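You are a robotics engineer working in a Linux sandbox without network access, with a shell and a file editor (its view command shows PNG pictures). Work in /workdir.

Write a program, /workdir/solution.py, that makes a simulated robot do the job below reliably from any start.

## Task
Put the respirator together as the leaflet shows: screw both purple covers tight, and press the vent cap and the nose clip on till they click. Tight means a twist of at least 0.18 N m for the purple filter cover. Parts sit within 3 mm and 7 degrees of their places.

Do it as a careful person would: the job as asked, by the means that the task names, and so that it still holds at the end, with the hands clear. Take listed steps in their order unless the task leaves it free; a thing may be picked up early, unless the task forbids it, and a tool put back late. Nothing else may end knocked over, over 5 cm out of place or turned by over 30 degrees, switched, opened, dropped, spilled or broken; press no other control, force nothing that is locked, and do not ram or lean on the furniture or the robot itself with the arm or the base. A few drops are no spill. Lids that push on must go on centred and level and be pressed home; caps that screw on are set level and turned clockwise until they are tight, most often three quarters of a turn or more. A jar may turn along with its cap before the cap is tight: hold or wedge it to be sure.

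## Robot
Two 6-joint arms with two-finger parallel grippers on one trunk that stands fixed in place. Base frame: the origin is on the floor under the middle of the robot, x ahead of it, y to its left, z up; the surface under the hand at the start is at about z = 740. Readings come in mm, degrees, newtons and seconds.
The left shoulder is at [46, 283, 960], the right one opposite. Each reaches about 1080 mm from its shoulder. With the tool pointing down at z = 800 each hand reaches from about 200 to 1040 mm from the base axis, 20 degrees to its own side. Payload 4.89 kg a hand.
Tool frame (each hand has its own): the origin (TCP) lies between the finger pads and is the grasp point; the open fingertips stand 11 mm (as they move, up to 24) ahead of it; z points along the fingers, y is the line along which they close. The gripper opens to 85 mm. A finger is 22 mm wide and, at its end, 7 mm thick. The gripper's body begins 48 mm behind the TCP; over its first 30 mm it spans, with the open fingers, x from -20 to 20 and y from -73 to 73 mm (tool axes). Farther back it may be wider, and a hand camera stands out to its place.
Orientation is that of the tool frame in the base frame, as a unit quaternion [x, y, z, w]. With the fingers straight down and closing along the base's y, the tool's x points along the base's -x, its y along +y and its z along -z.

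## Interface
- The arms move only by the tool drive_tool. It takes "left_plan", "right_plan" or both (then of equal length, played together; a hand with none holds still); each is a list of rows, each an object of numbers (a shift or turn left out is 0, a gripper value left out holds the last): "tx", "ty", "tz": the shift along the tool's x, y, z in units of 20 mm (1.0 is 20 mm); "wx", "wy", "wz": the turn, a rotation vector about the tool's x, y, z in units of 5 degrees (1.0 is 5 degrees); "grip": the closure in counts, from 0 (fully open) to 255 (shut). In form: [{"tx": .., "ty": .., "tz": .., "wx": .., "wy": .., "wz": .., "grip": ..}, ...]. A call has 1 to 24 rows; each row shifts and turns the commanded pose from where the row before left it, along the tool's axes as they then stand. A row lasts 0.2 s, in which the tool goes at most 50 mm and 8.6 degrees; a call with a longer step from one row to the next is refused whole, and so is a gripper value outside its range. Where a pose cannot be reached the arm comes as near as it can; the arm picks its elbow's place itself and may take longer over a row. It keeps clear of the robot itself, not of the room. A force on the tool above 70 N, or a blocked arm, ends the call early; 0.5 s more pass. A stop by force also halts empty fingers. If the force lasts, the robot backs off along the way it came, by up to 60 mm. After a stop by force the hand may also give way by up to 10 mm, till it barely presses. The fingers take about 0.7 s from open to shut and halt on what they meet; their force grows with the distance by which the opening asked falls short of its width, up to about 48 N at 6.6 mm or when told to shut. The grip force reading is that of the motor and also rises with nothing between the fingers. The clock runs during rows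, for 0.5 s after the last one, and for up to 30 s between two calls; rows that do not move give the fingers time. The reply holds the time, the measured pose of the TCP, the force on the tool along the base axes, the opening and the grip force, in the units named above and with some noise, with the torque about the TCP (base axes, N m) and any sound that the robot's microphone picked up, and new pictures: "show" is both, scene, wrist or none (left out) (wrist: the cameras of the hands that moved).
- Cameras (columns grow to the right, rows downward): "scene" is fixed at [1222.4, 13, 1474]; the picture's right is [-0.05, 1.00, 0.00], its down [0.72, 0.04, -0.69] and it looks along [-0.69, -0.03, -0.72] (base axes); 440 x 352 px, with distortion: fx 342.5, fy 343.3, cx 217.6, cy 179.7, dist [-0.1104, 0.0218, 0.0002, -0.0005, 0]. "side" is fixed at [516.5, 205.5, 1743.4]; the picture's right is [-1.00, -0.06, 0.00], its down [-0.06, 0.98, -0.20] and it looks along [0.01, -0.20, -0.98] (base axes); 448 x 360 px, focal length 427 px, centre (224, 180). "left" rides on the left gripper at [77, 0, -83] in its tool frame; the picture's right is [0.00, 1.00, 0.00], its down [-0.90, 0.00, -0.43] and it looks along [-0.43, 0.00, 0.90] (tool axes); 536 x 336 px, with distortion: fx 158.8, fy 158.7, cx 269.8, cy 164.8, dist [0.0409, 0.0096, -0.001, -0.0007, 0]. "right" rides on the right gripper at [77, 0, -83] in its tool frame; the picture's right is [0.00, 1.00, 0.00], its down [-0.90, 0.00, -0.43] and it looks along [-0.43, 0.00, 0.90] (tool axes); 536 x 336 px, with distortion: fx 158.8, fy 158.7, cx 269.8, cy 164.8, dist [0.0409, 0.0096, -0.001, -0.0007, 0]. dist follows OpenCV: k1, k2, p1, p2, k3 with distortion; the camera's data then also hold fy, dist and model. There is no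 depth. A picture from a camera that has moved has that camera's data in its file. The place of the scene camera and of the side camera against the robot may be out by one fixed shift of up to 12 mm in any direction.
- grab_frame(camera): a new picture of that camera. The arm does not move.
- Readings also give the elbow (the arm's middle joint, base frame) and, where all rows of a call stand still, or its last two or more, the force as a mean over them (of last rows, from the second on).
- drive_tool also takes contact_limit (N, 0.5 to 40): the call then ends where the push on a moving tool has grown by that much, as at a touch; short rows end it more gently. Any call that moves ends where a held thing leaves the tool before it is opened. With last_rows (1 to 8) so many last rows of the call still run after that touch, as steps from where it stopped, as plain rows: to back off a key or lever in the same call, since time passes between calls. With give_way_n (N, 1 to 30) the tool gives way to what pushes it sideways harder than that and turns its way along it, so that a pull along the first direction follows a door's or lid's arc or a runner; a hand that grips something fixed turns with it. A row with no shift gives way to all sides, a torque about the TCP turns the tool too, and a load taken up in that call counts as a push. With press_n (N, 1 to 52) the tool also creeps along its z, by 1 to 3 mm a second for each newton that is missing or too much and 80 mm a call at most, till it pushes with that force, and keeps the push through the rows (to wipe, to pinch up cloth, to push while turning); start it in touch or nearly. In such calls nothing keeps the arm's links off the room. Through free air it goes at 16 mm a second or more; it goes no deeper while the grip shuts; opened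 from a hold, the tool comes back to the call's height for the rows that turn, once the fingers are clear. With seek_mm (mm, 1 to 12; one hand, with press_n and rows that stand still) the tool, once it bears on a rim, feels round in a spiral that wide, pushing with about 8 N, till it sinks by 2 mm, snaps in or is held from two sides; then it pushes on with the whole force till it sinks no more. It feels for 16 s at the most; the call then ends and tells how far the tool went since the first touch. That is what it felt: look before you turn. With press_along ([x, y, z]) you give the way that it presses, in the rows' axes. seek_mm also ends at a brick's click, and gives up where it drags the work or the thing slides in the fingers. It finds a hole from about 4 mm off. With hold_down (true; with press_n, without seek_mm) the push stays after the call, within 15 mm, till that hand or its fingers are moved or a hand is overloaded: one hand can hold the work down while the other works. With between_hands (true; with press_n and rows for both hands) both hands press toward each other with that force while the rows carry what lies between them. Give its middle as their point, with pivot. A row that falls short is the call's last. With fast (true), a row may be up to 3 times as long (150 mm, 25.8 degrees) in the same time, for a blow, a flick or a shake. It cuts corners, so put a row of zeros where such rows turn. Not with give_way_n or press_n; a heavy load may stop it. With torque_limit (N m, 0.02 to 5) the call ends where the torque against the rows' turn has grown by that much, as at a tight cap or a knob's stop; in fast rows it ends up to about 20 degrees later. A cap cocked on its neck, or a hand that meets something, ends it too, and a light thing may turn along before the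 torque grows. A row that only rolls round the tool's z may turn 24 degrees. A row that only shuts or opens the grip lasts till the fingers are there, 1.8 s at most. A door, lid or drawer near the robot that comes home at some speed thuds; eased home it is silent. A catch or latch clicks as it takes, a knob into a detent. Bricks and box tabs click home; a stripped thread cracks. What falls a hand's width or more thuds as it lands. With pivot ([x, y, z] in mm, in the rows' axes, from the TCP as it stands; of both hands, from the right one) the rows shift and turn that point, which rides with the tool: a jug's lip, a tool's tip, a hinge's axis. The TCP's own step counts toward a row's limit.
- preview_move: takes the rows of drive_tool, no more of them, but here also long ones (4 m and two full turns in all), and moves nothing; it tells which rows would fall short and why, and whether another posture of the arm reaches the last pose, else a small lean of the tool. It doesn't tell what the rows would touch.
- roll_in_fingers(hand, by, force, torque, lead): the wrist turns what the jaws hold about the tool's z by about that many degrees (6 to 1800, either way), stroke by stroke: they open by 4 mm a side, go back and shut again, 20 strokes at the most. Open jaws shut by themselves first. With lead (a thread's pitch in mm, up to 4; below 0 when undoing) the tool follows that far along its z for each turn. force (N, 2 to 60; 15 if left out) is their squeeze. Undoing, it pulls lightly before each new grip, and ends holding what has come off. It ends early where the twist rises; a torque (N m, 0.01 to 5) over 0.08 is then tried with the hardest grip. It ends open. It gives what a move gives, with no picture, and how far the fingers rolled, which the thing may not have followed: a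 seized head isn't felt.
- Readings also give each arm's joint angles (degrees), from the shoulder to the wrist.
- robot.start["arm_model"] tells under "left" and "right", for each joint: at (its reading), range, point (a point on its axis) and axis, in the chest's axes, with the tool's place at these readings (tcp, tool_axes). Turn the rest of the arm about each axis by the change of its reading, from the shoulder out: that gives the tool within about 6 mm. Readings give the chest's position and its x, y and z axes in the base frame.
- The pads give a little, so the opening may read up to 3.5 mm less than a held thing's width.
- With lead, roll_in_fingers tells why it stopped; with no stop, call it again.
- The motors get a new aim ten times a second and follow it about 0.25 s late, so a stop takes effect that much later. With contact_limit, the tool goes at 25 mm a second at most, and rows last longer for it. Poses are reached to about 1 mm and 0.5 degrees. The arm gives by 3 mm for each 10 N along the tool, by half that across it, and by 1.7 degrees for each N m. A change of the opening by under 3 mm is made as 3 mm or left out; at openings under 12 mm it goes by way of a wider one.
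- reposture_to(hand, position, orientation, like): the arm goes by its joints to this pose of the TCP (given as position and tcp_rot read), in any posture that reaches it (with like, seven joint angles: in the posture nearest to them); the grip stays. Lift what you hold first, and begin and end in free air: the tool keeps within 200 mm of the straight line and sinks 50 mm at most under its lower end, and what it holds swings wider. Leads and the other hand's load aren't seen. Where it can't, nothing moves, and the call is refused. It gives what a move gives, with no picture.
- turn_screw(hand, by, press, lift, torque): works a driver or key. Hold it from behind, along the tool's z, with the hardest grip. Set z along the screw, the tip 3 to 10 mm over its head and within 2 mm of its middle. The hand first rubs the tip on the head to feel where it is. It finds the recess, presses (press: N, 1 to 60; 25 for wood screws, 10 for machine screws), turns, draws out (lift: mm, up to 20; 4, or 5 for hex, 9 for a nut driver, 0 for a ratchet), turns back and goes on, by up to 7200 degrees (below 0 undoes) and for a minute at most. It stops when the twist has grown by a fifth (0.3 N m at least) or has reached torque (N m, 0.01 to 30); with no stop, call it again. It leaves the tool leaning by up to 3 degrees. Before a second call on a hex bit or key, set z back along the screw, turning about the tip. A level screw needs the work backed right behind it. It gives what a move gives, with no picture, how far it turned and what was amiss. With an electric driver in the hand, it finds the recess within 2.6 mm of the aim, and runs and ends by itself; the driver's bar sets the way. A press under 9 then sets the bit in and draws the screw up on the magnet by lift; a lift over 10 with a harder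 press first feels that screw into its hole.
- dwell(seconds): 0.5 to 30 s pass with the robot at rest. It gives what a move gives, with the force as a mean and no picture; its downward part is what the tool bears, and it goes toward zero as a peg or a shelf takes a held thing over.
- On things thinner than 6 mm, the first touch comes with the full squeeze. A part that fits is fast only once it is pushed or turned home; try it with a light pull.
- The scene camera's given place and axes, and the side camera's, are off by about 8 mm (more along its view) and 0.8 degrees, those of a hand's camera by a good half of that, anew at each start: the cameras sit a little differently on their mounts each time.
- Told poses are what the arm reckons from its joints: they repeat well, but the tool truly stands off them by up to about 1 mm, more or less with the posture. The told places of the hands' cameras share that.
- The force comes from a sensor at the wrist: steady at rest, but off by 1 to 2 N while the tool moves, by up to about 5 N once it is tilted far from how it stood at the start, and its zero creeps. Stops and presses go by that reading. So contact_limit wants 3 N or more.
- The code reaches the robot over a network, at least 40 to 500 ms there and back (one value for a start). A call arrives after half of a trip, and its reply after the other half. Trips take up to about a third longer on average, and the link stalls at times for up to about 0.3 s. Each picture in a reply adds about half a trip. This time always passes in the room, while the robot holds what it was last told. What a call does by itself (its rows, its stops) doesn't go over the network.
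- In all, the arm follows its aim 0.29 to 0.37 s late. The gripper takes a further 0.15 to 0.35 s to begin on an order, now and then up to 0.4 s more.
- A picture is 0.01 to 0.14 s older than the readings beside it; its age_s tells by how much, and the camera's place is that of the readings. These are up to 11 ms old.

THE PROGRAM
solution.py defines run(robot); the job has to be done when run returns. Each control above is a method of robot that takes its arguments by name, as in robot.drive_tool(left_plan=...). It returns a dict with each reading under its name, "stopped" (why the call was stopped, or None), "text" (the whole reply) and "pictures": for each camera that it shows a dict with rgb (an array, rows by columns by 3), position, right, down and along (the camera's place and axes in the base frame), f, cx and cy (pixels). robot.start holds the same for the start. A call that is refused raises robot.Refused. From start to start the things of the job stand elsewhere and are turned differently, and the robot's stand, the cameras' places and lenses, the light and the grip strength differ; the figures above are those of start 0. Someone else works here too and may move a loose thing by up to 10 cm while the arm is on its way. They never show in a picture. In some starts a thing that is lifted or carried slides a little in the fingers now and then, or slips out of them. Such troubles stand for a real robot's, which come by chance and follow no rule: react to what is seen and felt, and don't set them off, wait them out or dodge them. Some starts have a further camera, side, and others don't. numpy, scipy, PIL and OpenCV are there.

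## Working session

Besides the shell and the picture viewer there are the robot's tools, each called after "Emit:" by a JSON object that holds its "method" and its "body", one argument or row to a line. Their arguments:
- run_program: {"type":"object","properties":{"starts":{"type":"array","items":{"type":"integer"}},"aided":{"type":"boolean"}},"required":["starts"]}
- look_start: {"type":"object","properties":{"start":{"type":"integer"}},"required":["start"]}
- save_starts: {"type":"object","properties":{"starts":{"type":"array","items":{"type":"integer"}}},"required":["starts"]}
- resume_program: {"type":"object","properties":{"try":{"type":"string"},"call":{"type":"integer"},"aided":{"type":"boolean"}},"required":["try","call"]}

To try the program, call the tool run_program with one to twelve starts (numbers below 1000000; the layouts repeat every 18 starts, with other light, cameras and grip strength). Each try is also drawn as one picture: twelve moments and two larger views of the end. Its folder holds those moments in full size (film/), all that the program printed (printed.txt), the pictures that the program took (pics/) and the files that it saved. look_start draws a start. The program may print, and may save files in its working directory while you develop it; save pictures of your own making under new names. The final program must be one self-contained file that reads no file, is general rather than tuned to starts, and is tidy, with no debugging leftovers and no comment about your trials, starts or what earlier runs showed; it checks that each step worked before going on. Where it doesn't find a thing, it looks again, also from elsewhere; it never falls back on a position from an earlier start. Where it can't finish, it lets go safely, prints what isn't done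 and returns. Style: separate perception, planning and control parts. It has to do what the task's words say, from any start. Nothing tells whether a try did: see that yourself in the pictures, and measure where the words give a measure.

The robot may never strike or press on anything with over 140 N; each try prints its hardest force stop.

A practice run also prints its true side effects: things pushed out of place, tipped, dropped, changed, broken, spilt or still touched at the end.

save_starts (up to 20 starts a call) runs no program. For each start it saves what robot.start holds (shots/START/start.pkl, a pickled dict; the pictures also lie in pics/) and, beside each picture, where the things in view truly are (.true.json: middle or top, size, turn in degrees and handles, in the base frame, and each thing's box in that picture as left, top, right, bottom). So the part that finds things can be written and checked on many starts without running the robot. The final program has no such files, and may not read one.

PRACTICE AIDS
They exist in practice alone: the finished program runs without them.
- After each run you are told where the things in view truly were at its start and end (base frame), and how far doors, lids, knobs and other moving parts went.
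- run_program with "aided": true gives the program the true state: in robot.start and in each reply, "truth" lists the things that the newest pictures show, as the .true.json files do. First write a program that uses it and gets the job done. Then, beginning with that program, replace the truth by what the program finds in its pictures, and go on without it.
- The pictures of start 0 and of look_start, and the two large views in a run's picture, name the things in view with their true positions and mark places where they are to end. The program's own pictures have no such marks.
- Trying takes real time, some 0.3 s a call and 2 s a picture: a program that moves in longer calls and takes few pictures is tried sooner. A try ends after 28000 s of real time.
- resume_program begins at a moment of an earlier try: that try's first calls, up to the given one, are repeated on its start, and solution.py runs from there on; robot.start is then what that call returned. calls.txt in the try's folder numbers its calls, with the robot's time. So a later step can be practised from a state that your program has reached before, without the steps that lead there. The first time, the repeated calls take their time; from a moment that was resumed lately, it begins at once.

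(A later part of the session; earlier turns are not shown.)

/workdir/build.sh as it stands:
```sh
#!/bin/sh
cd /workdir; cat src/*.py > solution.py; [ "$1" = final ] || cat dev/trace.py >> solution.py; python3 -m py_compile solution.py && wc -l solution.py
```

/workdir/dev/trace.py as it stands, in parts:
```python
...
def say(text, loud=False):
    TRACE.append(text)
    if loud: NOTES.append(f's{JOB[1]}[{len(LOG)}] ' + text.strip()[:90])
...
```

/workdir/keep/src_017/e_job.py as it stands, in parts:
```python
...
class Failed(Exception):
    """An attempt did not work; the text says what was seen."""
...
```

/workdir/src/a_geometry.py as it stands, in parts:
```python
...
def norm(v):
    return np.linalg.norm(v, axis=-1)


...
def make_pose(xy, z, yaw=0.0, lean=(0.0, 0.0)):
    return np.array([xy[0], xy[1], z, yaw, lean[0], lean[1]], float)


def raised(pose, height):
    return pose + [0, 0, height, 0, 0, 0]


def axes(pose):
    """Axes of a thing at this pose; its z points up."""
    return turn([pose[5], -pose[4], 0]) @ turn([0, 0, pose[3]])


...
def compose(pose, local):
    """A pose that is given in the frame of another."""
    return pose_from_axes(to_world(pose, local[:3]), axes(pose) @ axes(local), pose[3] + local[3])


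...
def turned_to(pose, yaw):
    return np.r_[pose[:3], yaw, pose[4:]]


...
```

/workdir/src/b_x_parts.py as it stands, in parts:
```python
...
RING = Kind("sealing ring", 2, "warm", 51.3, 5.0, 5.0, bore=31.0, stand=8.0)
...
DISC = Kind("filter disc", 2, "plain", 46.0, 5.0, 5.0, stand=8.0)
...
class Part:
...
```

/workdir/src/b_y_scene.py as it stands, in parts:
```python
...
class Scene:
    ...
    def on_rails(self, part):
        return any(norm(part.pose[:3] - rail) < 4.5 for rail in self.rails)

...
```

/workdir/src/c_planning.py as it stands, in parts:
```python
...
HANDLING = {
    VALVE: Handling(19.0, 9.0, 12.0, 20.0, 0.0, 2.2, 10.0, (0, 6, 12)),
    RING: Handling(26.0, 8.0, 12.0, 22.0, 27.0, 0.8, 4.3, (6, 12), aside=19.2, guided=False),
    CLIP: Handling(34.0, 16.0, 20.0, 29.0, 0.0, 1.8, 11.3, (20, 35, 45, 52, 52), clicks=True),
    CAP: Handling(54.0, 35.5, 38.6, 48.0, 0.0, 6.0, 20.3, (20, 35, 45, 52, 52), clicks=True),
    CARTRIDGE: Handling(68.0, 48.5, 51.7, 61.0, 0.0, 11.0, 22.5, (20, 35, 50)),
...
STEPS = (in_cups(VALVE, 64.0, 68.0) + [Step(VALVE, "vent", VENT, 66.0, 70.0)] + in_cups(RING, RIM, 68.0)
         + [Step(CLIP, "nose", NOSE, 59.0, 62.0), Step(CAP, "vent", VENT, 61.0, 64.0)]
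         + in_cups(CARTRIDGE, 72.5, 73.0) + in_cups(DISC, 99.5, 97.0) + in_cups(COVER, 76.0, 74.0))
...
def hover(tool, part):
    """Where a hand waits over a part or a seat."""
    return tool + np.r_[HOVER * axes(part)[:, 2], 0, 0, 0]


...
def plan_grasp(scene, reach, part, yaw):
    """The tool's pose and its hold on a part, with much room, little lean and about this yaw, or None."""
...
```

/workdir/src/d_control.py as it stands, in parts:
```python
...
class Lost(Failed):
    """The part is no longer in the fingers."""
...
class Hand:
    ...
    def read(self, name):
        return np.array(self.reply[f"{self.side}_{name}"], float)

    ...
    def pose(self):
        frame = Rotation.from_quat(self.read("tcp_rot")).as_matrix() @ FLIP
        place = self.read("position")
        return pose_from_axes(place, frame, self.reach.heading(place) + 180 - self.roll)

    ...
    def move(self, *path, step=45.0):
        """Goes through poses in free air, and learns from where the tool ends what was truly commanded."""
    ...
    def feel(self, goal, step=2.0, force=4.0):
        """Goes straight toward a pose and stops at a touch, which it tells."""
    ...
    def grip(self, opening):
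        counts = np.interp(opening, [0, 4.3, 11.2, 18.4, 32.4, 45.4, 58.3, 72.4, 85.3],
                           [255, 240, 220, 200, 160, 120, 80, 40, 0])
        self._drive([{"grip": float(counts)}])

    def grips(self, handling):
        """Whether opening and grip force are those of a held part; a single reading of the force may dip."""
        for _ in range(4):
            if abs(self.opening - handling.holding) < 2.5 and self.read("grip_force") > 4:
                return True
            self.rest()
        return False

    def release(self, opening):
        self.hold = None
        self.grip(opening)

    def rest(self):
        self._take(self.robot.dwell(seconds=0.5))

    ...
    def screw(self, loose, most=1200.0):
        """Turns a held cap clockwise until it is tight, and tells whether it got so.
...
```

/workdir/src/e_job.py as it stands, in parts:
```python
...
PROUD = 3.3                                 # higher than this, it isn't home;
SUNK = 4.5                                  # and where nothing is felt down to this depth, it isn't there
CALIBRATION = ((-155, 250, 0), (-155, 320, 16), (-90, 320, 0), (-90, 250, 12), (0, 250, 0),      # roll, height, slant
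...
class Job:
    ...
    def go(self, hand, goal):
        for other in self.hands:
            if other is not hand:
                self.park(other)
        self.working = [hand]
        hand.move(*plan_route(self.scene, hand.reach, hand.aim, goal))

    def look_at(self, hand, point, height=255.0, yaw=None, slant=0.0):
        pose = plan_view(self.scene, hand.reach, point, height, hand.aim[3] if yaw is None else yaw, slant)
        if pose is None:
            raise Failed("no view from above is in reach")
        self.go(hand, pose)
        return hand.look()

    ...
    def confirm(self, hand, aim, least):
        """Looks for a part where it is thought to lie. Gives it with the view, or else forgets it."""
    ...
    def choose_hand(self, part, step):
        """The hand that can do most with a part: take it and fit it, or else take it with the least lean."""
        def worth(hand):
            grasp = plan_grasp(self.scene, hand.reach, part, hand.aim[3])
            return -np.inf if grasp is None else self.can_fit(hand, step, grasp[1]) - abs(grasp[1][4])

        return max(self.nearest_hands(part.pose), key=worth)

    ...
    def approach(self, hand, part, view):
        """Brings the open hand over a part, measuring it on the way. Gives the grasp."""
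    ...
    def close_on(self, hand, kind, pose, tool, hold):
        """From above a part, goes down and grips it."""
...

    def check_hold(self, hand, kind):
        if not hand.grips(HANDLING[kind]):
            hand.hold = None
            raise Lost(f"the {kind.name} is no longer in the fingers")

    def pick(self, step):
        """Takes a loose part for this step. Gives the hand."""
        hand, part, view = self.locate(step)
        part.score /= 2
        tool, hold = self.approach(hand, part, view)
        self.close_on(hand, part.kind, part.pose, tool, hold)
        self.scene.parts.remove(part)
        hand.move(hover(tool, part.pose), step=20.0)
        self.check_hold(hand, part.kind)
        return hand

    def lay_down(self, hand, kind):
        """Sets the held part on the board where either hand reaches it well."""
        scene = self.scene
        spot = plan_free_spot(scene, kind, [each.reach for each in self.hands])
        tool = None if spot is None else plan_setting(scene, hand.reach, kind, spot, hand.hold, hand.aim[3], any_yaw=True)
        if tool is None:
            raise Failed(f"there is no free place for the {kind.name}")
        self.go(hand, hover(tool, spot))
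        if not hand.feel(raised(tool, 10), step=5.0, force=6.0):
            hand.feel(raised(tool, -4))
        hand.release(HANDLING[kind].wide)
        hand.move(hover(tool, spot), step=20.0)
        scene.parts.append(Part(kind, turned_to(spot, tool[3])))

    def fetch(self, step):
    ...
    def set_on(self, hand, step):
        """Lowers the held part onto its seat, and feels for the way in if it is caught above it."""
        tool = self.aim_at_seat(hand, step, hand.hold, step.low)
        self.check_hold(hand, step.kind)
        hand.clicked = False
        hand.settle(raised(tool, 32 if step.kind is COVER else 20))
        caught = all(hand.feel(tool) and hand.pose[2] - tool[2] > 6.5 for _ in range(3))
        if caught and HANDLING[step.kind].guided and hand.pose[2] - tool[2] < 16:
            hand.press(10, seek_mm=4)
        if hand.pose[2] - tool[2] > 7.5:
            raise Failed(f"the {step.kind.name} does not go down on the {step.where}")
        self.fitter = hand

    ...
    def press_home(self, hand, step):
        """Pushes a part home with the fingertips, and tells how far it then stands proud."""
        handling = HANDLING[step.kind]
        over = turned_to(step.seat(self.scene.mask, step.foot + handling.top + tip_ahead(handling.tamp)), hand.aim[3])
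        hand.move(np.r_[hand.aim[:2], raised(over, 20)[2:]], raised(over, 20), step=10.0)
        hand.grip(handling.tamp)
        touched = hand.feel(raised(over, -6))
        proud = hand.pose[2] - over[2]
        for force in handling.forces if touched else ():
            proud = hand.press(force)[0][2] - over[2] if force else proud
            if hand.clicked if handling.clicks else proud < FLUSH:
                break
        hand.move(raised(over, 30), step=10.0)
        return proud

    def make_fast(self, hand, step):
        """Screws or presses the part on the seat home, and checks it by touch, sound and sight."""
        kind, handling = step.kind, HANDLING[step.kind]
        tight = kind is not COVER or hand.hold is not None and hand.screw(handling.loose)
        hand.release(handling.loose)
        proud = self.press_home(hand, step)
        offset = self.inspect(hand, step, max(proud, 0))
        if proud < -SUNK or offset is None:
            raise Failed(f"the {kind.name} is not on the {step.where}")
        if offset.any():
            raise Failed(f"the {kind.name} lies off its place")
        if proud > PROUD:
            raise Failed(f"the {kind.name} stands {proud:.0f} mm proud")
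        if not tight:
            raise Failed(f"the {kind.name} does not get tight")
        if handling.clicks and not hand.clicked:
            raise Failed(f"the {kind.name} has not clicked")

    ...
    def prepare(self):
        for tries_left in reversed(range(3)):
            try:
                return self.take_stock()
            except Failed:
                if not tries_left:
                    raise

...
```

View /workdir/view/b.png

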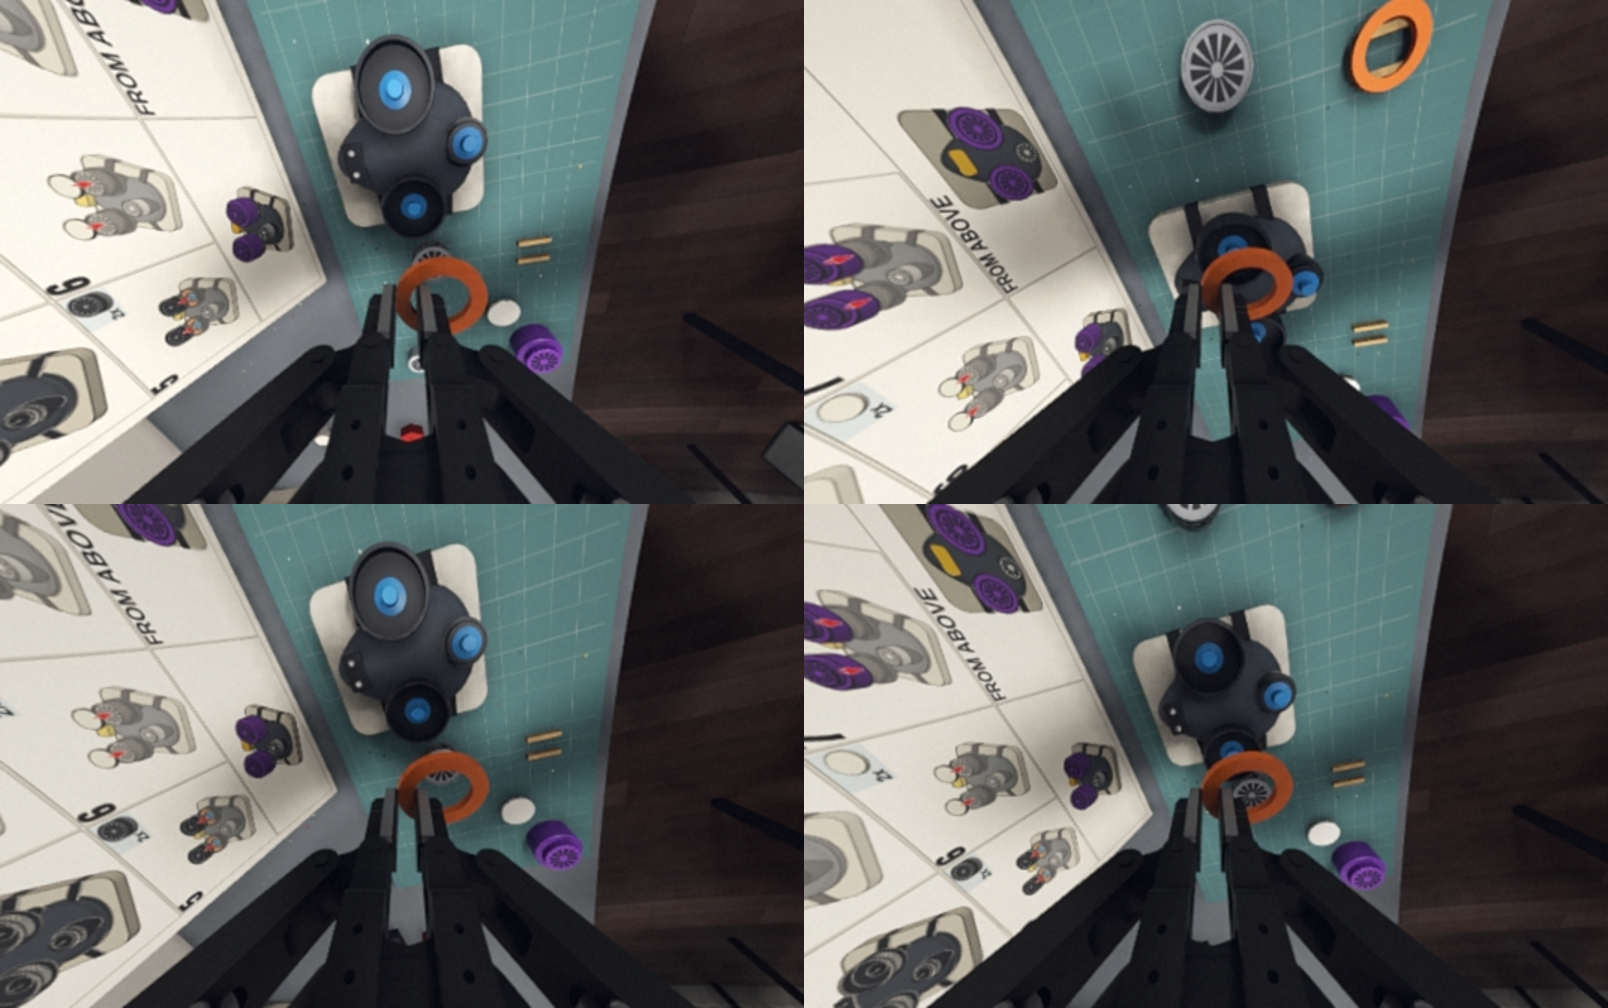

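```bash
cd /workdir && grep -h "pick sealing ring" runs/02[4-9]*/trace.txt runs/03*/trace.txt | sed 's/.*w=//' | sort | uniq -c | sort -k2 | awk '{print $2,$3}' | tr '\n' ' '; cat > solution.py <<'EOF'
import numpy as np
def run(robot):
    r = robot.start
    for side in ('left',):
        print(r[side+'_position'], r[side+'_gripper_width'], r[side+'_grip_force'])
        for _ in range(5):
            r = robot.dwell(seconds=0.5)
            print(r[side+'_gripper_width'], r[side+'_grip_force'])
        r = robot.grab_frame(camera=side)
        for t in r.get('truth') or []:
            if 'ring' in t['name'] or 'white' in t['name']: print({k: t[k] for k in t if k in ('name','centre','tilt','foot_top_z','yaw')})
EOF
```

```text
11.8 g=21.1 11.9 g=15.6 11.9 g=15.8 11.9 g=17.0 11.9 g=17.3 11.9 g=18.5 11.9 g=18.8 11.9 g=18.9 11.9 g=19.3 12.0 g=14.5 12.0 g=15.3 12.0 g=16.0 12.0 g=17.2 12.0 g=17.3 12.0 g=17.5 12.0 g=17.6 12.0 g=18.0 12.0 g=18.3 12.0 g=18.6 12.0 g=18.9 12.0 g=19.2 12.0 g=19.6 12.1 g=15.6 12.1 g=15.7 12.1 g=18.3 12.1 g=18.5 12.1 g=18.6 12.2 g=13.2 12.2 g=16.6 12.2 g=17.2 12.2 g=17.7 12.3 g=15.2 12.3 g=16.1 12.3 g=17.9 12.4 g=14.5 12.4 g=15.3 12.4 g=16.6 12.4 g=16.7 12.5 g=15.6 12.5 g=17.0 12.5 g=17.2 12.5 g=20.5 
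```

Emit:
{"method": "resume_program", "body": {
  "try": "036_start2010",
  "call": 221,
  "aided": true
}}

```text
start 2010: the program ran to its end; ended at 394 s after 6 calls; force stops 0; side effects: resp seal0 is still touched; picture: runs/037_start2010/film.png
truly, at the start (base frame, mm): respirator mask middle [716.0, -108.0, 789.0], turned -135.0 degrees; blue valve disc middle [758.0, 189.0, 754.0], turned -157.0 degrees; blue valve disc middle [904.0, -22.0, 754.0], turned 78.0 degrees; blue valve disc middle [679.0, -243.0, 754.0], turned -118.0 degrees; orange sealing ring middle [720.0, 100.0, 759.0], turned -135.0 degrees; grey filter cartridge middle [805.0, -2.0, 762.0], turned -150.0 degrees; white filter disc middle [815.0, 139.0, 759.0], turned -135.0 degrees; orange sealing ring middle [508.0, -112.0, 759.0], turned -135.0 degrees; grey filter cartridge middle [582.0, -216.0, 762.0], turned -125.0 degrees; white filter disc middle [469.0, -207.0, 759.0], turned -135.0 degrees; purple filter cover middle [834.0, 222.0, 769.0], turned -133.0 degrees; purple filter cover middle [406.0, -171.0, 769.0], turned -45.0 degrees; silver vent cap middle [964.0, 96.0, 759.0], turned -76.0 degrees; yellow nose clip middle [590.0, -371.0, 755.0], turned 50.0 degrees; leaflet middle [846.0, -316.0, 873.0], turned -135.0 degrees; teal project board middle [681.0, -73.0, 748.0], turned -135.0 degrees
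truly, at the end (base frame, mm): respirator mask middle [716.0, -108.0, 789.0], turned -135.0 degrees; blue valve disc middle [679.0, -71.0, 824.0], turned -123.0 degrees; blue valve disc middle [748.0, -76.0, 822.0], turned 69.0 degrees; blue valve disc middle [683.0, -141.0, 822.0], turned -116.0 degrees; orange sealing ring middle [678.0, -142.0, 879.0], turned -130.0 degrees; grey filter cartridge middle [805.0, -2.0, 762.0], turned -150.0 degrees; white filter disc middle [815.0, 139.0, 759.0], turned -135.0 degrees; orange sealing ring middle [508.0, -112.0, 759.0], turned -135.0 degrees; grey filter cartridge middle [582.0, -216.0, 762.0], turned -125.0 degrees; white filter disc middle [469.0, -207.0, 759.0], turned -135.0 degrees; purple filter cover middle [834.0, 222.0, 769.0], turned -133.0 degrees; purple filter cover middle [406.0, -171.0, 769.0], turned -45.0 degrees; silver vent cap middle [965.0, 96.0, 759.0], turned -76.0 degrees; yellow nose clip middle [590.0, -371.0, 755.0], turned 50.0 degrees; teal project board middle [681.0, -73.0, 748.0], turned -135.0 degrees; leaflet middle [846.0, -316.0, 873.0], turned -135.0 degrees
[692.6, -157.1, 904.4] 9.5 4.6
9.5 4.6
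9.5 4.0
9.5 4.7
9.5 4.5
9.5 4.6
{'name': 'orange sealing ring', 'centre': [678.0, -142.0, 879.0], 'yaw': -130.0, 'tilt': 9, 'foot_top_z': [872.0, 886.0]}
{'name': 'white filter disc', 'centre': [815.0, 139.0, 759.0], 'yaw': -135.0, 'tilt': 0, 'foot_top_z': [757.0, 762.0]}
{'name': 'orange sealing ring', 'centre': [508.0, -112.0, 759.0], 'yaw': -135.0, 'tilt': 0, 'foot_top_z': [757.0, 762.0]}
{'name': 'white filter disc', 'centre': [469.0, -207.0, 759.0], 'yaw': -135.0, 'tilt': 0, 'foot_top_z': [757.0, 762.0]}
```

```bash
cd /workdir && python3 - <<'EOF'
def rep(p, a, b):
    s=open(p).read()
    assert s.count(a)==1, (p, a)
    open(p,'w').write(s.replace(a,b))
rep('src/e_job.py','''    def check_hold(self, hand, kind):
        if not hand.grips(HANDLING[kind]):
            hand.hold = None
            raise Lost(f"the {kind.name} is no longer in the fingers")

''','')
rep('src/e_job.py','''        hand.move(hover(tool, part.pose), step=20.0)
        self.check_hold(hand, part.kind)
        return hand
''','''        hand.move(hover(tool, part.pose), step=20.0)
        if not hand.grips(HANDLING[part.kind]):
            self.put_down(hand, part, tool)
            raise Failed(f"the {part.kind.name} is not held well")
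        return hand

    def put_down(self, hand, part, tool):
        """From above a place, lowers the held part till it touches, and leaves it there."""
        way = np.r_[axes(part.pose)[:, 2], 0, 0, 0]
        if not hand.feel(tool + 10 * way, step=5.0, force=6.0):
            hand.feel(tool - 4 * way)
        hand.release(HANDLING[part.kind].wide)
        hand.move(hover(tool, part.pose), step=20.0)
        self.scene.parts.append(part)
''')
rep('src/e_job.py','''        if not hand.feel(raised(tool, 10), step=5.0, force=6.0):
            hand.feel(raised(tool, -4))
        hand.release(HANDLING[kind].wide)
        hand.move(hover(tool, spot), step=20.0)
        scene.parts.append(Part(kind, turned_to(spot, tool[3])))
''','''        self.put_down(hand, Part(kind, turned_to(spot, tool[3])), tool)
''')
rep('src/e_job.py','''        self.check_hold(hand, step.kind)
''','')
rep('src/e_job.py','''hand.hold is not None and hand.screw(handling.loose)''','''hand.grips(handling) and hand.screw(handling.loose)''')
rep('src/e_job.py','''        touched = hand.feel(raised(over, -6))
        proud = hand.pose[2] - over[2]
        for force in handling.forces if touched else ():
''','''        hand.feel(raised(over, -6))
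        proud = hand.pose[2] - over[2]
        for force in handling.forces if proud > -SUNK else ():
''')
rep('src/e_job.py','''SUNK = 4.5 ''','''SUNK = 3.5 ''')
EOF
cat > dev/x_thin.py <<'EOF'

def run(robot):
    import dataclasses
    job = Job(robot); job.prepare(); scene = job.scene; res = {}
    def truth(hand, word, near):
        r = robot.grab_frame(camera=hand.side)
        ts = [t for t in r['truth'] if t['name'].startswith(word)]
        return min(ts, key=lambda t: norm(np.array(t['centre'][:2]) - near[:2])) if ts else None
    for kind, word, variants in ((DISC, 'white', [dict(dip=5.0), dict(dip=7.5), dict(dip=7.5, shut=39.0)]), (RING, 'orange', [dict(), dict(shut=4.5), dict(tips=0.0)])):
        base = HANDLING[kind]; step = [s for s in STEPS if s.kind is kind][0]
        part = min((p for p in scene.parts if p.kind is kind), key=lambda p: p.pose[0])
        hand = job.choose_hand(part, step)
        part, view = job.confirm(hand, part, 0.3); job.approach(hand, part, view); home = part.pose.copy()
        scene.rails.append(home[:3])
        for n in range(36):
            var = variants[n % 3]; HANDLING[kind] = dataclasses.replace(base, **var); key = kind.name[:8] + str(var)
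            t = truth(hand, word, part.pose)
            if t is None or t['tilt'] > 25 or t['centre'][2] > 765 or t['centre'][2] < 750: say(f'gone {t}'); break
            part.pose = make_pose(t['centre'], t['centre'][2] - 2.2); rails = scene.on_rails(part)
            try:
                tool, hold = plan_grasp(scene, hand.reach, part, hand.aim[3])
                hand.grip(base.wide); job.go(hand, hover(tool, part.pose))
                job.close_on(hand, kind, part.pose, tool, hold); g0 = (hand.opening, float(hand.read('grip_force')))
                hand.move(hover(tool, part.pose), step=20.0)
                there = compose(turned_to(home, tool[3]), hand.hold)
                job.go(hand, hover(there, home) + [40, 0, 110, 30, 0, 0]); hand.rest()
                job.go(hand, hover(there, home)); hand.rest()
                t = truth(hand, word, hand.pose)
                off = np.array(t['centre']) - (hand.pose[:3] - there[:3] + home[:3] + [0, 0, 2.5])
                say(f'{n} {key} rails {rails} {g0} {hand.opening} {hand.read("grip_force")} off {off} tilt {t["tilt"]}')
                res.setdefault(key, []).append('o' if not rails else '.' if abs(off[2]) < 1.8 and t['tilt'] < 5 else f'({off[2]:.0f}/{t["tilt"]})')
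                hand.move(raised(there, 8), step=10.0); hand.feel(there)
                hand.release(base.wide); hand.move(hover(there, home), step=20.0); part.pose = home.copy()
            except Failed as e:
                say(f'{n} {key} {e}'); res.setdefault(key, []).append('L' if rails else 'l'); hand.hold = None
                job.look_at(hand, part.pose)
        HANDLING[kind] = base
    print({k: ''.join(v) for k, v in res.items()})
    open('trace.txt', 'w').write('\n'.join(TRACE) + '\n')
EOF
./build.sh && cat dev/x_thin.py >> solution.py && python3 -m py_compile solution.py
```

```text
1430 solution.py
```

Emit:
{"method": "run_program", "body": {
  "starts": [1011,2003,2010,61],
  "aided": true
}}

```text
start 1011: the program ran to its end; ended at 576 s after 447 calls; force stops 0; side effects: none; picture: runs/038_start1011/film.png
truly, at the start (base frame, mm): respirator mask middle [681.0, -2.0, 789.0], turned -135.0 degrees; blue valve disc middle [602.0, 202.0, 754.0], turned 89.0 degrees; blue valve disc middle [709.0, 303.0, 754.0], turned -68.0 degrees; blue valve disc middle [774.0, 153.0, 754.0], turned -158.0 degrees; orange sealing ring middle [684.0, 206.0, 759.0], turned -135.0 degrees; grey filter cartridge middle [905.0, 102.0, 762.0], turned 41.0 degrees; white filter disc middle [780.0, 245.0, 759.0], turned -135.0 degrees; orange sealing ring middle [472.0, -6.0, 759.0], turned -135.0 degrees; grey filter cartridge middle [616.0, -156.0, 762.0], turned 8.0 degrees; white filter disc middle [433.0, -101.0, 759.0], turned -135.0 degrees; purple filter cover middle [886.0, 237.0, 769.0], turned 104.0 degrees; purple filter cover middle [469.0, -219.0, 769.0], turned -54.0 degrees; silver vent cap middle [790.0, 336.0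, 759.0], turned -93.0 degrees; yellow nose clip middle [378.0, -121.0, 755.0], turned -23.0 degrees; teal project board middle [646.0, 33.0, 748.0], turned -135.0 degrees; leaflet middle [908.0, -134.0, 873.0], turned -127.0 degrees
truly, at the end (base frame, mm): respirator mask middle [681.0, -2.0, 789.0], turned -135.0 degrees; blue valve disc middle [602.0, 202.0, 754.0], turned 89.0 degrees; blue valve disc middle [709.0, 303.0, 754.0], turned -68.0 degrees; blue valve disc middle [774.0, 153.0, 754.0], turned -158.0 degrees; orange sealing ring middle [684.0, 206.0, 759.0], turned -135.0 degrees; grey filter cartridge middle [905.0, 102.0, 762.0], turned 41.0 degrees; white filter disc middle [780.0, 245.0, 759.0], turned -135.0 degrees; orange sealing ring middle [473.0, -8.0, 759.0], turned -135.0 degrees; grey filter cartridge middle [616.0, -156.0, 762.0], turned 8.0 degrees; white filter disc middle [471.0, 13.0, 764.0], turned -123.0 degrees; purple filter cover middle [886.0, 237.0, 769.0], turned 104.0 degrees; purple filter cover middle [469.0, -218.0, 769.0], turned -54.0 degrees; silver vent cap middle [790.0, 336.0, 759.0], turned -93.0 degrees; yellow nose clip middle [378.0, -121.0, 755.0], turned -23.0 degrees; teal project board middle [646.0, 33.0, 748.0], turned -135.0 degrees
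{"filter d{'dip': 5.0}": 'L', 'sealing {}': 'LLLLLLLLLLLL', "sealing {'shut': 4.5}": 'LLLLLLLLLLLL', "sealing {'tips': 0.0}": 'LLLLLLLLLLLL'}

start 2003: the program ran to its end; ended at 689 s after 447 calls; force stops 0; side effects: none; picture: runs/038_start2003/film.png
truly, at the start (base frame, mm): respirator mask middle [746.0, -33.0, 789.0], turned 130.0 degrees; blue valve disc middle [617.0, 88.0, 754.0], turned -154.0 degrees; blue valve disc middle [744.0, 276.0, 754.0], turned -118.0 degrees; blue valve disc middle [559.0, -101.0, 754.0], turned 151.0 degrees; orange sealing ring middle [720.0, 171.0, 759.0], turned -135.0 degrees; grey filter cartridge middle [791.0, 100.0, 762.0], turned -135.0 degrees; white filter disc middle [815.0, 210.0, 759.0], turned -135.0 degrees; orange sealing ring middle [508.0, -41.0, 759.0], turned -135.0 degrees; grey filter cartridge middle [617.0, -156.0, 762.0], turned -172.0 degrees; white filter disc middle [469.0, -136.0, 759.0], turned -135.0 degrees; purple filter cover middle [932.0, 105.0, 769.0], turned -31.0 degrees; purple filter cover middle [531.0, -295.0, 769.0], turned 29.0 degrees; silver vent cap middle [667.0, 213.0, 759.0], turned -176.0 degrees; yellow nose clip middle [592.0, -228.0, 755.0], turned 164.0 degrees; leaflet middle [920.0, -173.0, 873.0], turned -132.0 degrees; teal project board middle [681.0, -2.0, 748.0], turned -135.0 degrees
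truly, at the end (base frame, mm): respirator mask middle [746.0, -33.0, 789.0], turned 130.0 degrees; blue valve disc middle [617.0, 88.0, 754.0], turned -154.0 degrees; blue valve disc middle [744.0, 276.0, 754.0], turned -118.0 degrees; blue valve disc middle [559.0, -101.0, 754.0], turned 151.0 degrees; orange sealing ring middle [720.0, 171.0, 759.0], turned -135.0 degrees; grey filter cartridge middle [791.0, 100.0, 762.0], turned -135.0 degrees; white filter disc middle [815.0, 210.0, 759.0], turned -135.0 degrees; orange sealing ring middle [508.0, -43.0, 759.0], turned -135.0 degrees; grey filter cartridge middle [617.0, -156.0, 762.0], turned -172.0 degrees; white filter disc middle [508.0, -22.0, 764.0], turned -131.0 degrees; purple filter cover middle [932.0, 105.0, 769.0], turned -31.0 degrees; purple filter cover middle [531.0, -295.0, 769.0], turned 29.0 degrees; silver vent cap middle [667.0, 213.0, 759.0], turned -176.0 degrees; yellow nose clip middle [592.0, -228.0, 755.0], turned 164.0 degrees; teal project board middle [681.0, -2.0, 748.0], turned -135.0 degrees
{"filter d{'dip': 5.0}": 'L', 'sealing {}': 'LLLLLLLLLLLL', "sealing {'shut': 4.5}": 'LLLLLLLLLLLL', "sealing {'tips': 0.0}": 'LLLLLLLLLLLL'}

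start 2010: the program ran to its end; ended at 774 s after 499 calls; force stops 0; side effects: none; picture: runs/038_start2010/film.png
truly, at the start (base frame, mm): respirator mask middle [716.0, -108.0, 789.0], turned -135.0 degrees; blue valve disc middle [758.0, 189.0, 754.0], turned -157.0 degrees; blue valve disc middle [904.0, -22.0, 754.0], turned 78.0 degrees; blue valve disc middle [679.0, -243.0, 754.0], turned -118.0 degrees; orange sealing ring middle [720.0, 100.0, 759.0], turned -135.0 degrees; grey filter cartridge middle [805.0, -2.0, 762.0], turned -150.0 degrees; white filter disc middle [815.0, 139.0, 759.0], turned -135.0 degrees; orange sealing ring middle [508.0, -112.0, 759.0], turned -135.0 degrees; grey filter cartridge middle [582.0, -216.0, 762.0], turned -125.0 degrees; white filter disc middle [469.0, -207.0, 759.0], turned -135.0 degrees; purple filter cover middle [834.0, 222.0, 769.0], turned -133.0 degrees; purple filter cover middle [406.0, -171.0, 769.0], turned -45.0 degrees; silver vent cap middle [964.0, 96.0, 759.0], turned -76.0 degrees; yellow nose clip middle [590.0, -371.0, 755.0], turned 50.0 degrees; leaflet middle [846.0, -316.0, 873.0], turned -135.0 degrees; teal project board middle [681.0, -73.0, 748.0], turned -135.0 degrees
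truly, at the end (base frame, mm): respirator mask middle [716.0, -108.0, 789.0], turned -135.0 degrees; blue valve disc middle [758.0, 190.0, 754.0], turned -157.0 degrees; blue valve disc middle [904.0, -22.0, 754.0], turned 78.0 degrees; blue valve disc middle [679.0, -243.0, 754.0], turned -118.0 degrees; orange sealing ring middle [720.0, 100.0, 759.0], turned -135.0 degrees; grey filter cartridge middle [805.0, -2.0, 762.0], turned -150.0 degrees; white filter disc middle [815.0, 139.0, 759.0], turned -135.0 degrees; orange sealing ring middle [508.0, -114.0, 759.0], turned -135.0 degrees; grey filter cartridge middle [582.0, -216.0, 762.0], turned -125.0 degrees; white filter disc middle [508.0, -95.0, 764.0], turned -128.0 degrees; purple filter cover middle [834.0, 222.0, 769.0], turned -133.0 degrees; purple filter cover middle [406.0, -171.0, 769.0], turned -45.0 degrees; silver vent cap middle [965.0, 96.0, 759.0], turned -76.0 degrees; yellow nose clip middle [590.0, -371.0, 755.0], turned 50.0 degrees; teal project board middle [681.0, -73.0, 748.0], turned -135.0 degrees
{"filter d{'dip': 5.0}": 'L', 'sealing {}': 'LLLLLLLLLLLL', "sealing {'shut': 4.5}": 'LLLLLLLLLLLL', "sealing {'tips': 0.0}": 'LLLLLLLLLLLL'}

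start 61: the program ran to its end; ended at 681 s after 551 calls; force stops 0; side effects: none; picture: runs/038_start61/film.png
truly, at the start (base frame, mm): respirator mask middle [681.0, -2.0, 789.0], turned -135.0 degrees; blue valve disc middle [900.0, 237.0, 754.0], turned 41.0 degrees; blue valve disc middle [392.0, -28.0, 754.0], turned -59.0 degrees; blue valve disc middle [539.0, 98.0, 754.0], turned 49.0 degrees; orange sealing ring middle [684.0, 206.0, 759.0], turned -135.0 degrees; grey filter cartridge middle [748.0, 156.0, 762.0], turned 162.0 degrees; white filter disc middle [780.0, 245.0, 759.0], turned -135.0 degrees; orange sealing ring middle [472.0, -6.0, 759.0], turned -135.0 degrees; grey filter cartridge middle [472.0, -239.0, 762.0], turned -146.0 degrees; white filter disc middle [433.0, -101.0, 759.0], turned -135.0 degrees; purple filter cover middle [595.0, 128.0, 769.0], turned -142.0 degrees; purple filter cover middle [382.0, -165.0, 769.0], turned 49.0 degrees; silver vent cap middle [710.0, 296.0, 759.0], turned 133.0 degrees; yellow nose clip middle [598.0, -191.0, 755.0], turned -20.0 degrees; leaflet middle [853.0, -197.0, 873.0], turned -132.0 degrees; teal project board middle [646.0, 33.0, 748.0], turned -135.0 degrees
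truly, at the end (base frame, mm): respirator mask middle [681.0, -2.0, 789.0], turned -135.0 degrees; blue valve disc middle [900.0, 237.0, 754.0], turned 41.0 degrees; blue valve disc middle [392.0, -28.0, 754.0], turned -59.0 degrees; blue valve disc middle [539.0, 98.0, 754.0], turned 49.0 degrees; orange sealing ring middle [684.0, 206.0, 759.0], turned -135.0 degrees; grey filter cartridge middle [748.0, 156.0, 762.0], turned 162.0 degrees; white filter disc middle [780.0, 245.0, 759.0], turned -135.0 degrees; orange sealing ring middle [473.0, -14.0, 759.0], turned -137.0 degrees; grey filter cartridge middle [472.0, -239.0, 762.0], turned -146.0 degrees; white filter disc middle [468.0, 4.0, 764.0], turned -139.0 degrees; purple filter cover middle [595.0, 128.0, 769.0], turned -142.0 degrees; purple filter cover middle [382.0, -165.0, 769.0], turned 49.0 degrees; silver vent cap middle [710.0, 296.0, 759.0], turned 133.0 degrees; yellow nose clip middle [598.0, -191.0, 755.0], turned -20.0 degrees; teal project board middle [646.0, 33.0, 748.0], turned -135.0 degrees
{"filter d{'dip': 5.0}": 'L', 'sealing {}': 'LLllllllllll', "sealing {'shut': 4.5}": 'Llllllllllll', "sealing {'tips': 0.0}": 'Llllllllllll'}
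```

```bash
cd /workdir; ls; ls runs | tail -30; cat build.sh; wc -l src/*
```

```text
__pycache__
build.sh
dev
keep
mont.py
pics
runs
sheet.py
shots
solution.py
src
start0
t.py
tru.py
tru2.py
tru3.py
view
032_start1012
033_start1009
033_start1011
034_start1011
034_start53
034_start56
034_start61
035_start1009
035_start1011
035_start70
035_start71
035_start72
035_start73
036_start2003
036_start2004
036_start2005
036_start2006
036_start2007
036_start2008
036_start2009
036_start2010
036_start2011
036_start2012
036_start2013
036_start2014
037_start2010
038_start1011
038_start2003
038_start2010
038_start61
#!/bin/sh
cd /workdir; cat src/*.py > solution.py; [ "$1" = final ] || cat dev/trace.py >> solution.py; python3 -m py_compile solution.py && wc -l solution.py
  161 src/a_geometry.py
  152 src/b_view.py
  101 src/b_w_mask.py
  123 src/b_x_parts.py
   77 src/b_y_scene.py
  180 src/c_planning.py
  175 src/d_control.py
  397 src/e_job.py
 1366 total
```

```bash
cd /workdir; cat dev/x_thin.py; for d in runs/038_start*; do echo == $d; head -60 $d/trace.txt | cut -c1-220; break; done
```

```text
def run(robot):
    import dataclasses
    job = Job(robot); job.prepare(); scene = job.scene; res = {}
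    def truth(hand, word, near):
        r = robot.grab_frame(camera=hand.side)
        ts = [t for t in r['truth'] if t['name'].startswith(word)]
        return min(ts, key=lambda t: norm(np.array(t['centre'][:2]) - near[:2])) if ts else None
    for kind, word, variants in ((DISC, 'white', [dict(dip=5.0), dict(dip=7.5), dict(dip=7.5, shut=39.0)]), (RING, 'orange', [dict(), dict(shut=4.5), dict(tips=0.0)])):
        base = HANDLING[kind]; step = [s for s in STEPS if s.kind is kind][0]
        part = min((p for p in scene.parts if p.kind is kind), key=lambda p: p.pose[0])
        hand = job.choose_hand(part, step)
        part, view = job.confirm(hand, part, 0.3); job.approach(hand, part, view); home = part.pose.copy()
        scene.rails.append(home[:3])
        for n in range(36):
            var = variants[n % 3]; HANDLING[kind] = dataclasses.replace(base, **var); key = kind.name[:8] + str(var)
            t = truth(hand, word, part.pose)
            if t is None or t['tilt'] > 25 or t['centre'][2] > 765 or t['centre'][2] < 750: say(f'gone {t}'); break
            part.pose = make_pose(t['centre'], t['centre'][2] - 2.2); rails = scene.on_rails(part)
            try:
                tool, hold = plan_grasp(scene, hand.reach, part, hand.aim[3])
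                hand.grip(base.wide); job.go(hand, hover(tool, part.pose))
                job.close_on(hand, kind, part.pose, tool, hold); g0 = (hand.opening, float(hand.read('grip_force')))
                hand.move(hover(tool, part.pose), step=20.0)
                there = compose(turned_to(home, tool[3]), hand.hold)
                job.go(hand, hover(there, home) + [40, 0, 110, 30, 0, 0]); hand.rest()
                job.go(hand, hover(there, home)); hand.rest()
                t = truth(hand, word, hand.pose)
                off = np.array(t['centre']) - (hand.pose[:3] - there[:3] + home[:3] + [0, 0, 2.5])
                say(f'{n} {key} rails {rails} {g0} {hand.opening} {hand.read("grip_force")} off {off} tilt {t["tilt"]}')
                res.setdefault(key, []).append('o' if not rails else '.' if abs(off[2]) < 1.8 and t['tilt'] < 5 else f'({off[2]:.0f}/{t["tilt"]})')
                hand.move(raised(there, 8), step=10.0); hand.feel(there)
                hand.release(base.wide); hand.move(hover(there, home), step=20.0); part.pose = home.copy()
            except Failed as e:
                say(f'{n} {key} {e}'); res.setdefault(key, []).append('L' if rails else 'l'); hand.hold = None
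                job.look_at(hand, part.pose)
        HANDLING[kind] = base
    print({k: ''.join(v) for k, v in res.items()})
    open('trace.txt', 'w').write('\n'.join(TRACE) + '\n')
== runs/038_start1011
calibrated left [ 0.9 -2.3  0.2  0.1  0.3  0.2] mask [681.3  -0.6 749.  225.2   0.    0. ]
calibrated right [ 4.9 -2.  -0.  -0.2 -0.4  0.3] mask [680.6  -3.3 749.  225.    0.    0. ]
stock filtcove:1.00 filtcove:1.00 sealring:1.00 noseclip:0.99 valvdisc:0.99 valvdisc:0.99 sealring:0.98 valvdisc:0.98 filtdisc:0.98 filtcart:0.97 filtdisc:0.95 ventcap:0.94 filtcart:0.69
0 filter d{'dip': 5.0} the arm fell short
gone {'name': 'white filter disc', 'centre': [365.0, -104.0, 906.0], 'size': [46.0, 46.0, 5.0], 'yaw': -126.0, 'tilt': 0, 'foot_top_z': [903.0, 909.0]}
0 sealing {} the fingers did not close on the sealing ring
1 sealing {'shut': 4.5} the fingers met something over the sealing ring
2 sealing {'tips': 0.0} the fingers met something over the sealing ring
3 sealing {} the fingers met something over the sealing ring
4 sealing {'shut': 4.5} the fingers met something over the sealing ring
5 sealing {'tips': 0.0} the fingers met something over the sealing ring
6 sealing {} the fingers met something over the sealing ring
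7 sealing {'shut': 4.5} the fingers met something over the sealing ring
8 sealing {'tips': 0.0} the fingers met something over the sealing ring
9 sealing {} the fingers met something over the sealing ring
10 sealing {'shut': 4.5} the fingers met something over the sealing ring
11 sealing {'tips': 0.0} the fingers met something over the sealing ring
12 sealing {} the fingers met something over the sealing ring
13 sealing {'shut': 4.5} the fingers met something over the sealing ring
14 sealing {'tips': 0.0} the fingers met something over the sealing ring
15 sealing {} the fingers met something over the sealing ring
16 sealing {'shut': 4.5} the fingers met something over the sealing ring
17 sealing {'tips': 0.0} the fingers met something over the sealing ring
18 sealing {} the fingers met something over the sealing ring
19 sealing {'shut': 4.5} the fingers met something over the sealing ring
20 sealing {'tips': 0.0} the fingers met something over the sealing ring
21 sealing {} the fingers met something over the sealing ring
22 sealing {'shut': 4.5} the fingers met something over the sealing ring
23 sealing {'tips': 0.0} the fingers met something over the sealing ring
24 sealing {} the fingers met something over the sealing ring
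25 sealing {'shut': 4.5} the fingers met something over the sealing ring
26 sealing {'tips': 0.0} the fingers met something over the sealing ring
27 sealing {} the fingers met something over the sealing ring
28 sealing {'shut': 4.5} the fingers met something over the sealing ring
29 sealing {'tips': 0.0} the fingers met something over the sealing ring
30 sealing {} the fingers met something over the sealing ring
31 sealing {'shut': 4.5} the fingers met something over the sealing ring
32 sealing {'tips': 0.0} the fingers met something over the sealing ring
33 sealing {} the fingers met something over the sealing ring
34 sealing {'shut': 4.5} the fingers met something over the sealing ring
35 sealing {'tips': 0.0} the fingers met something over the sealing ring
```

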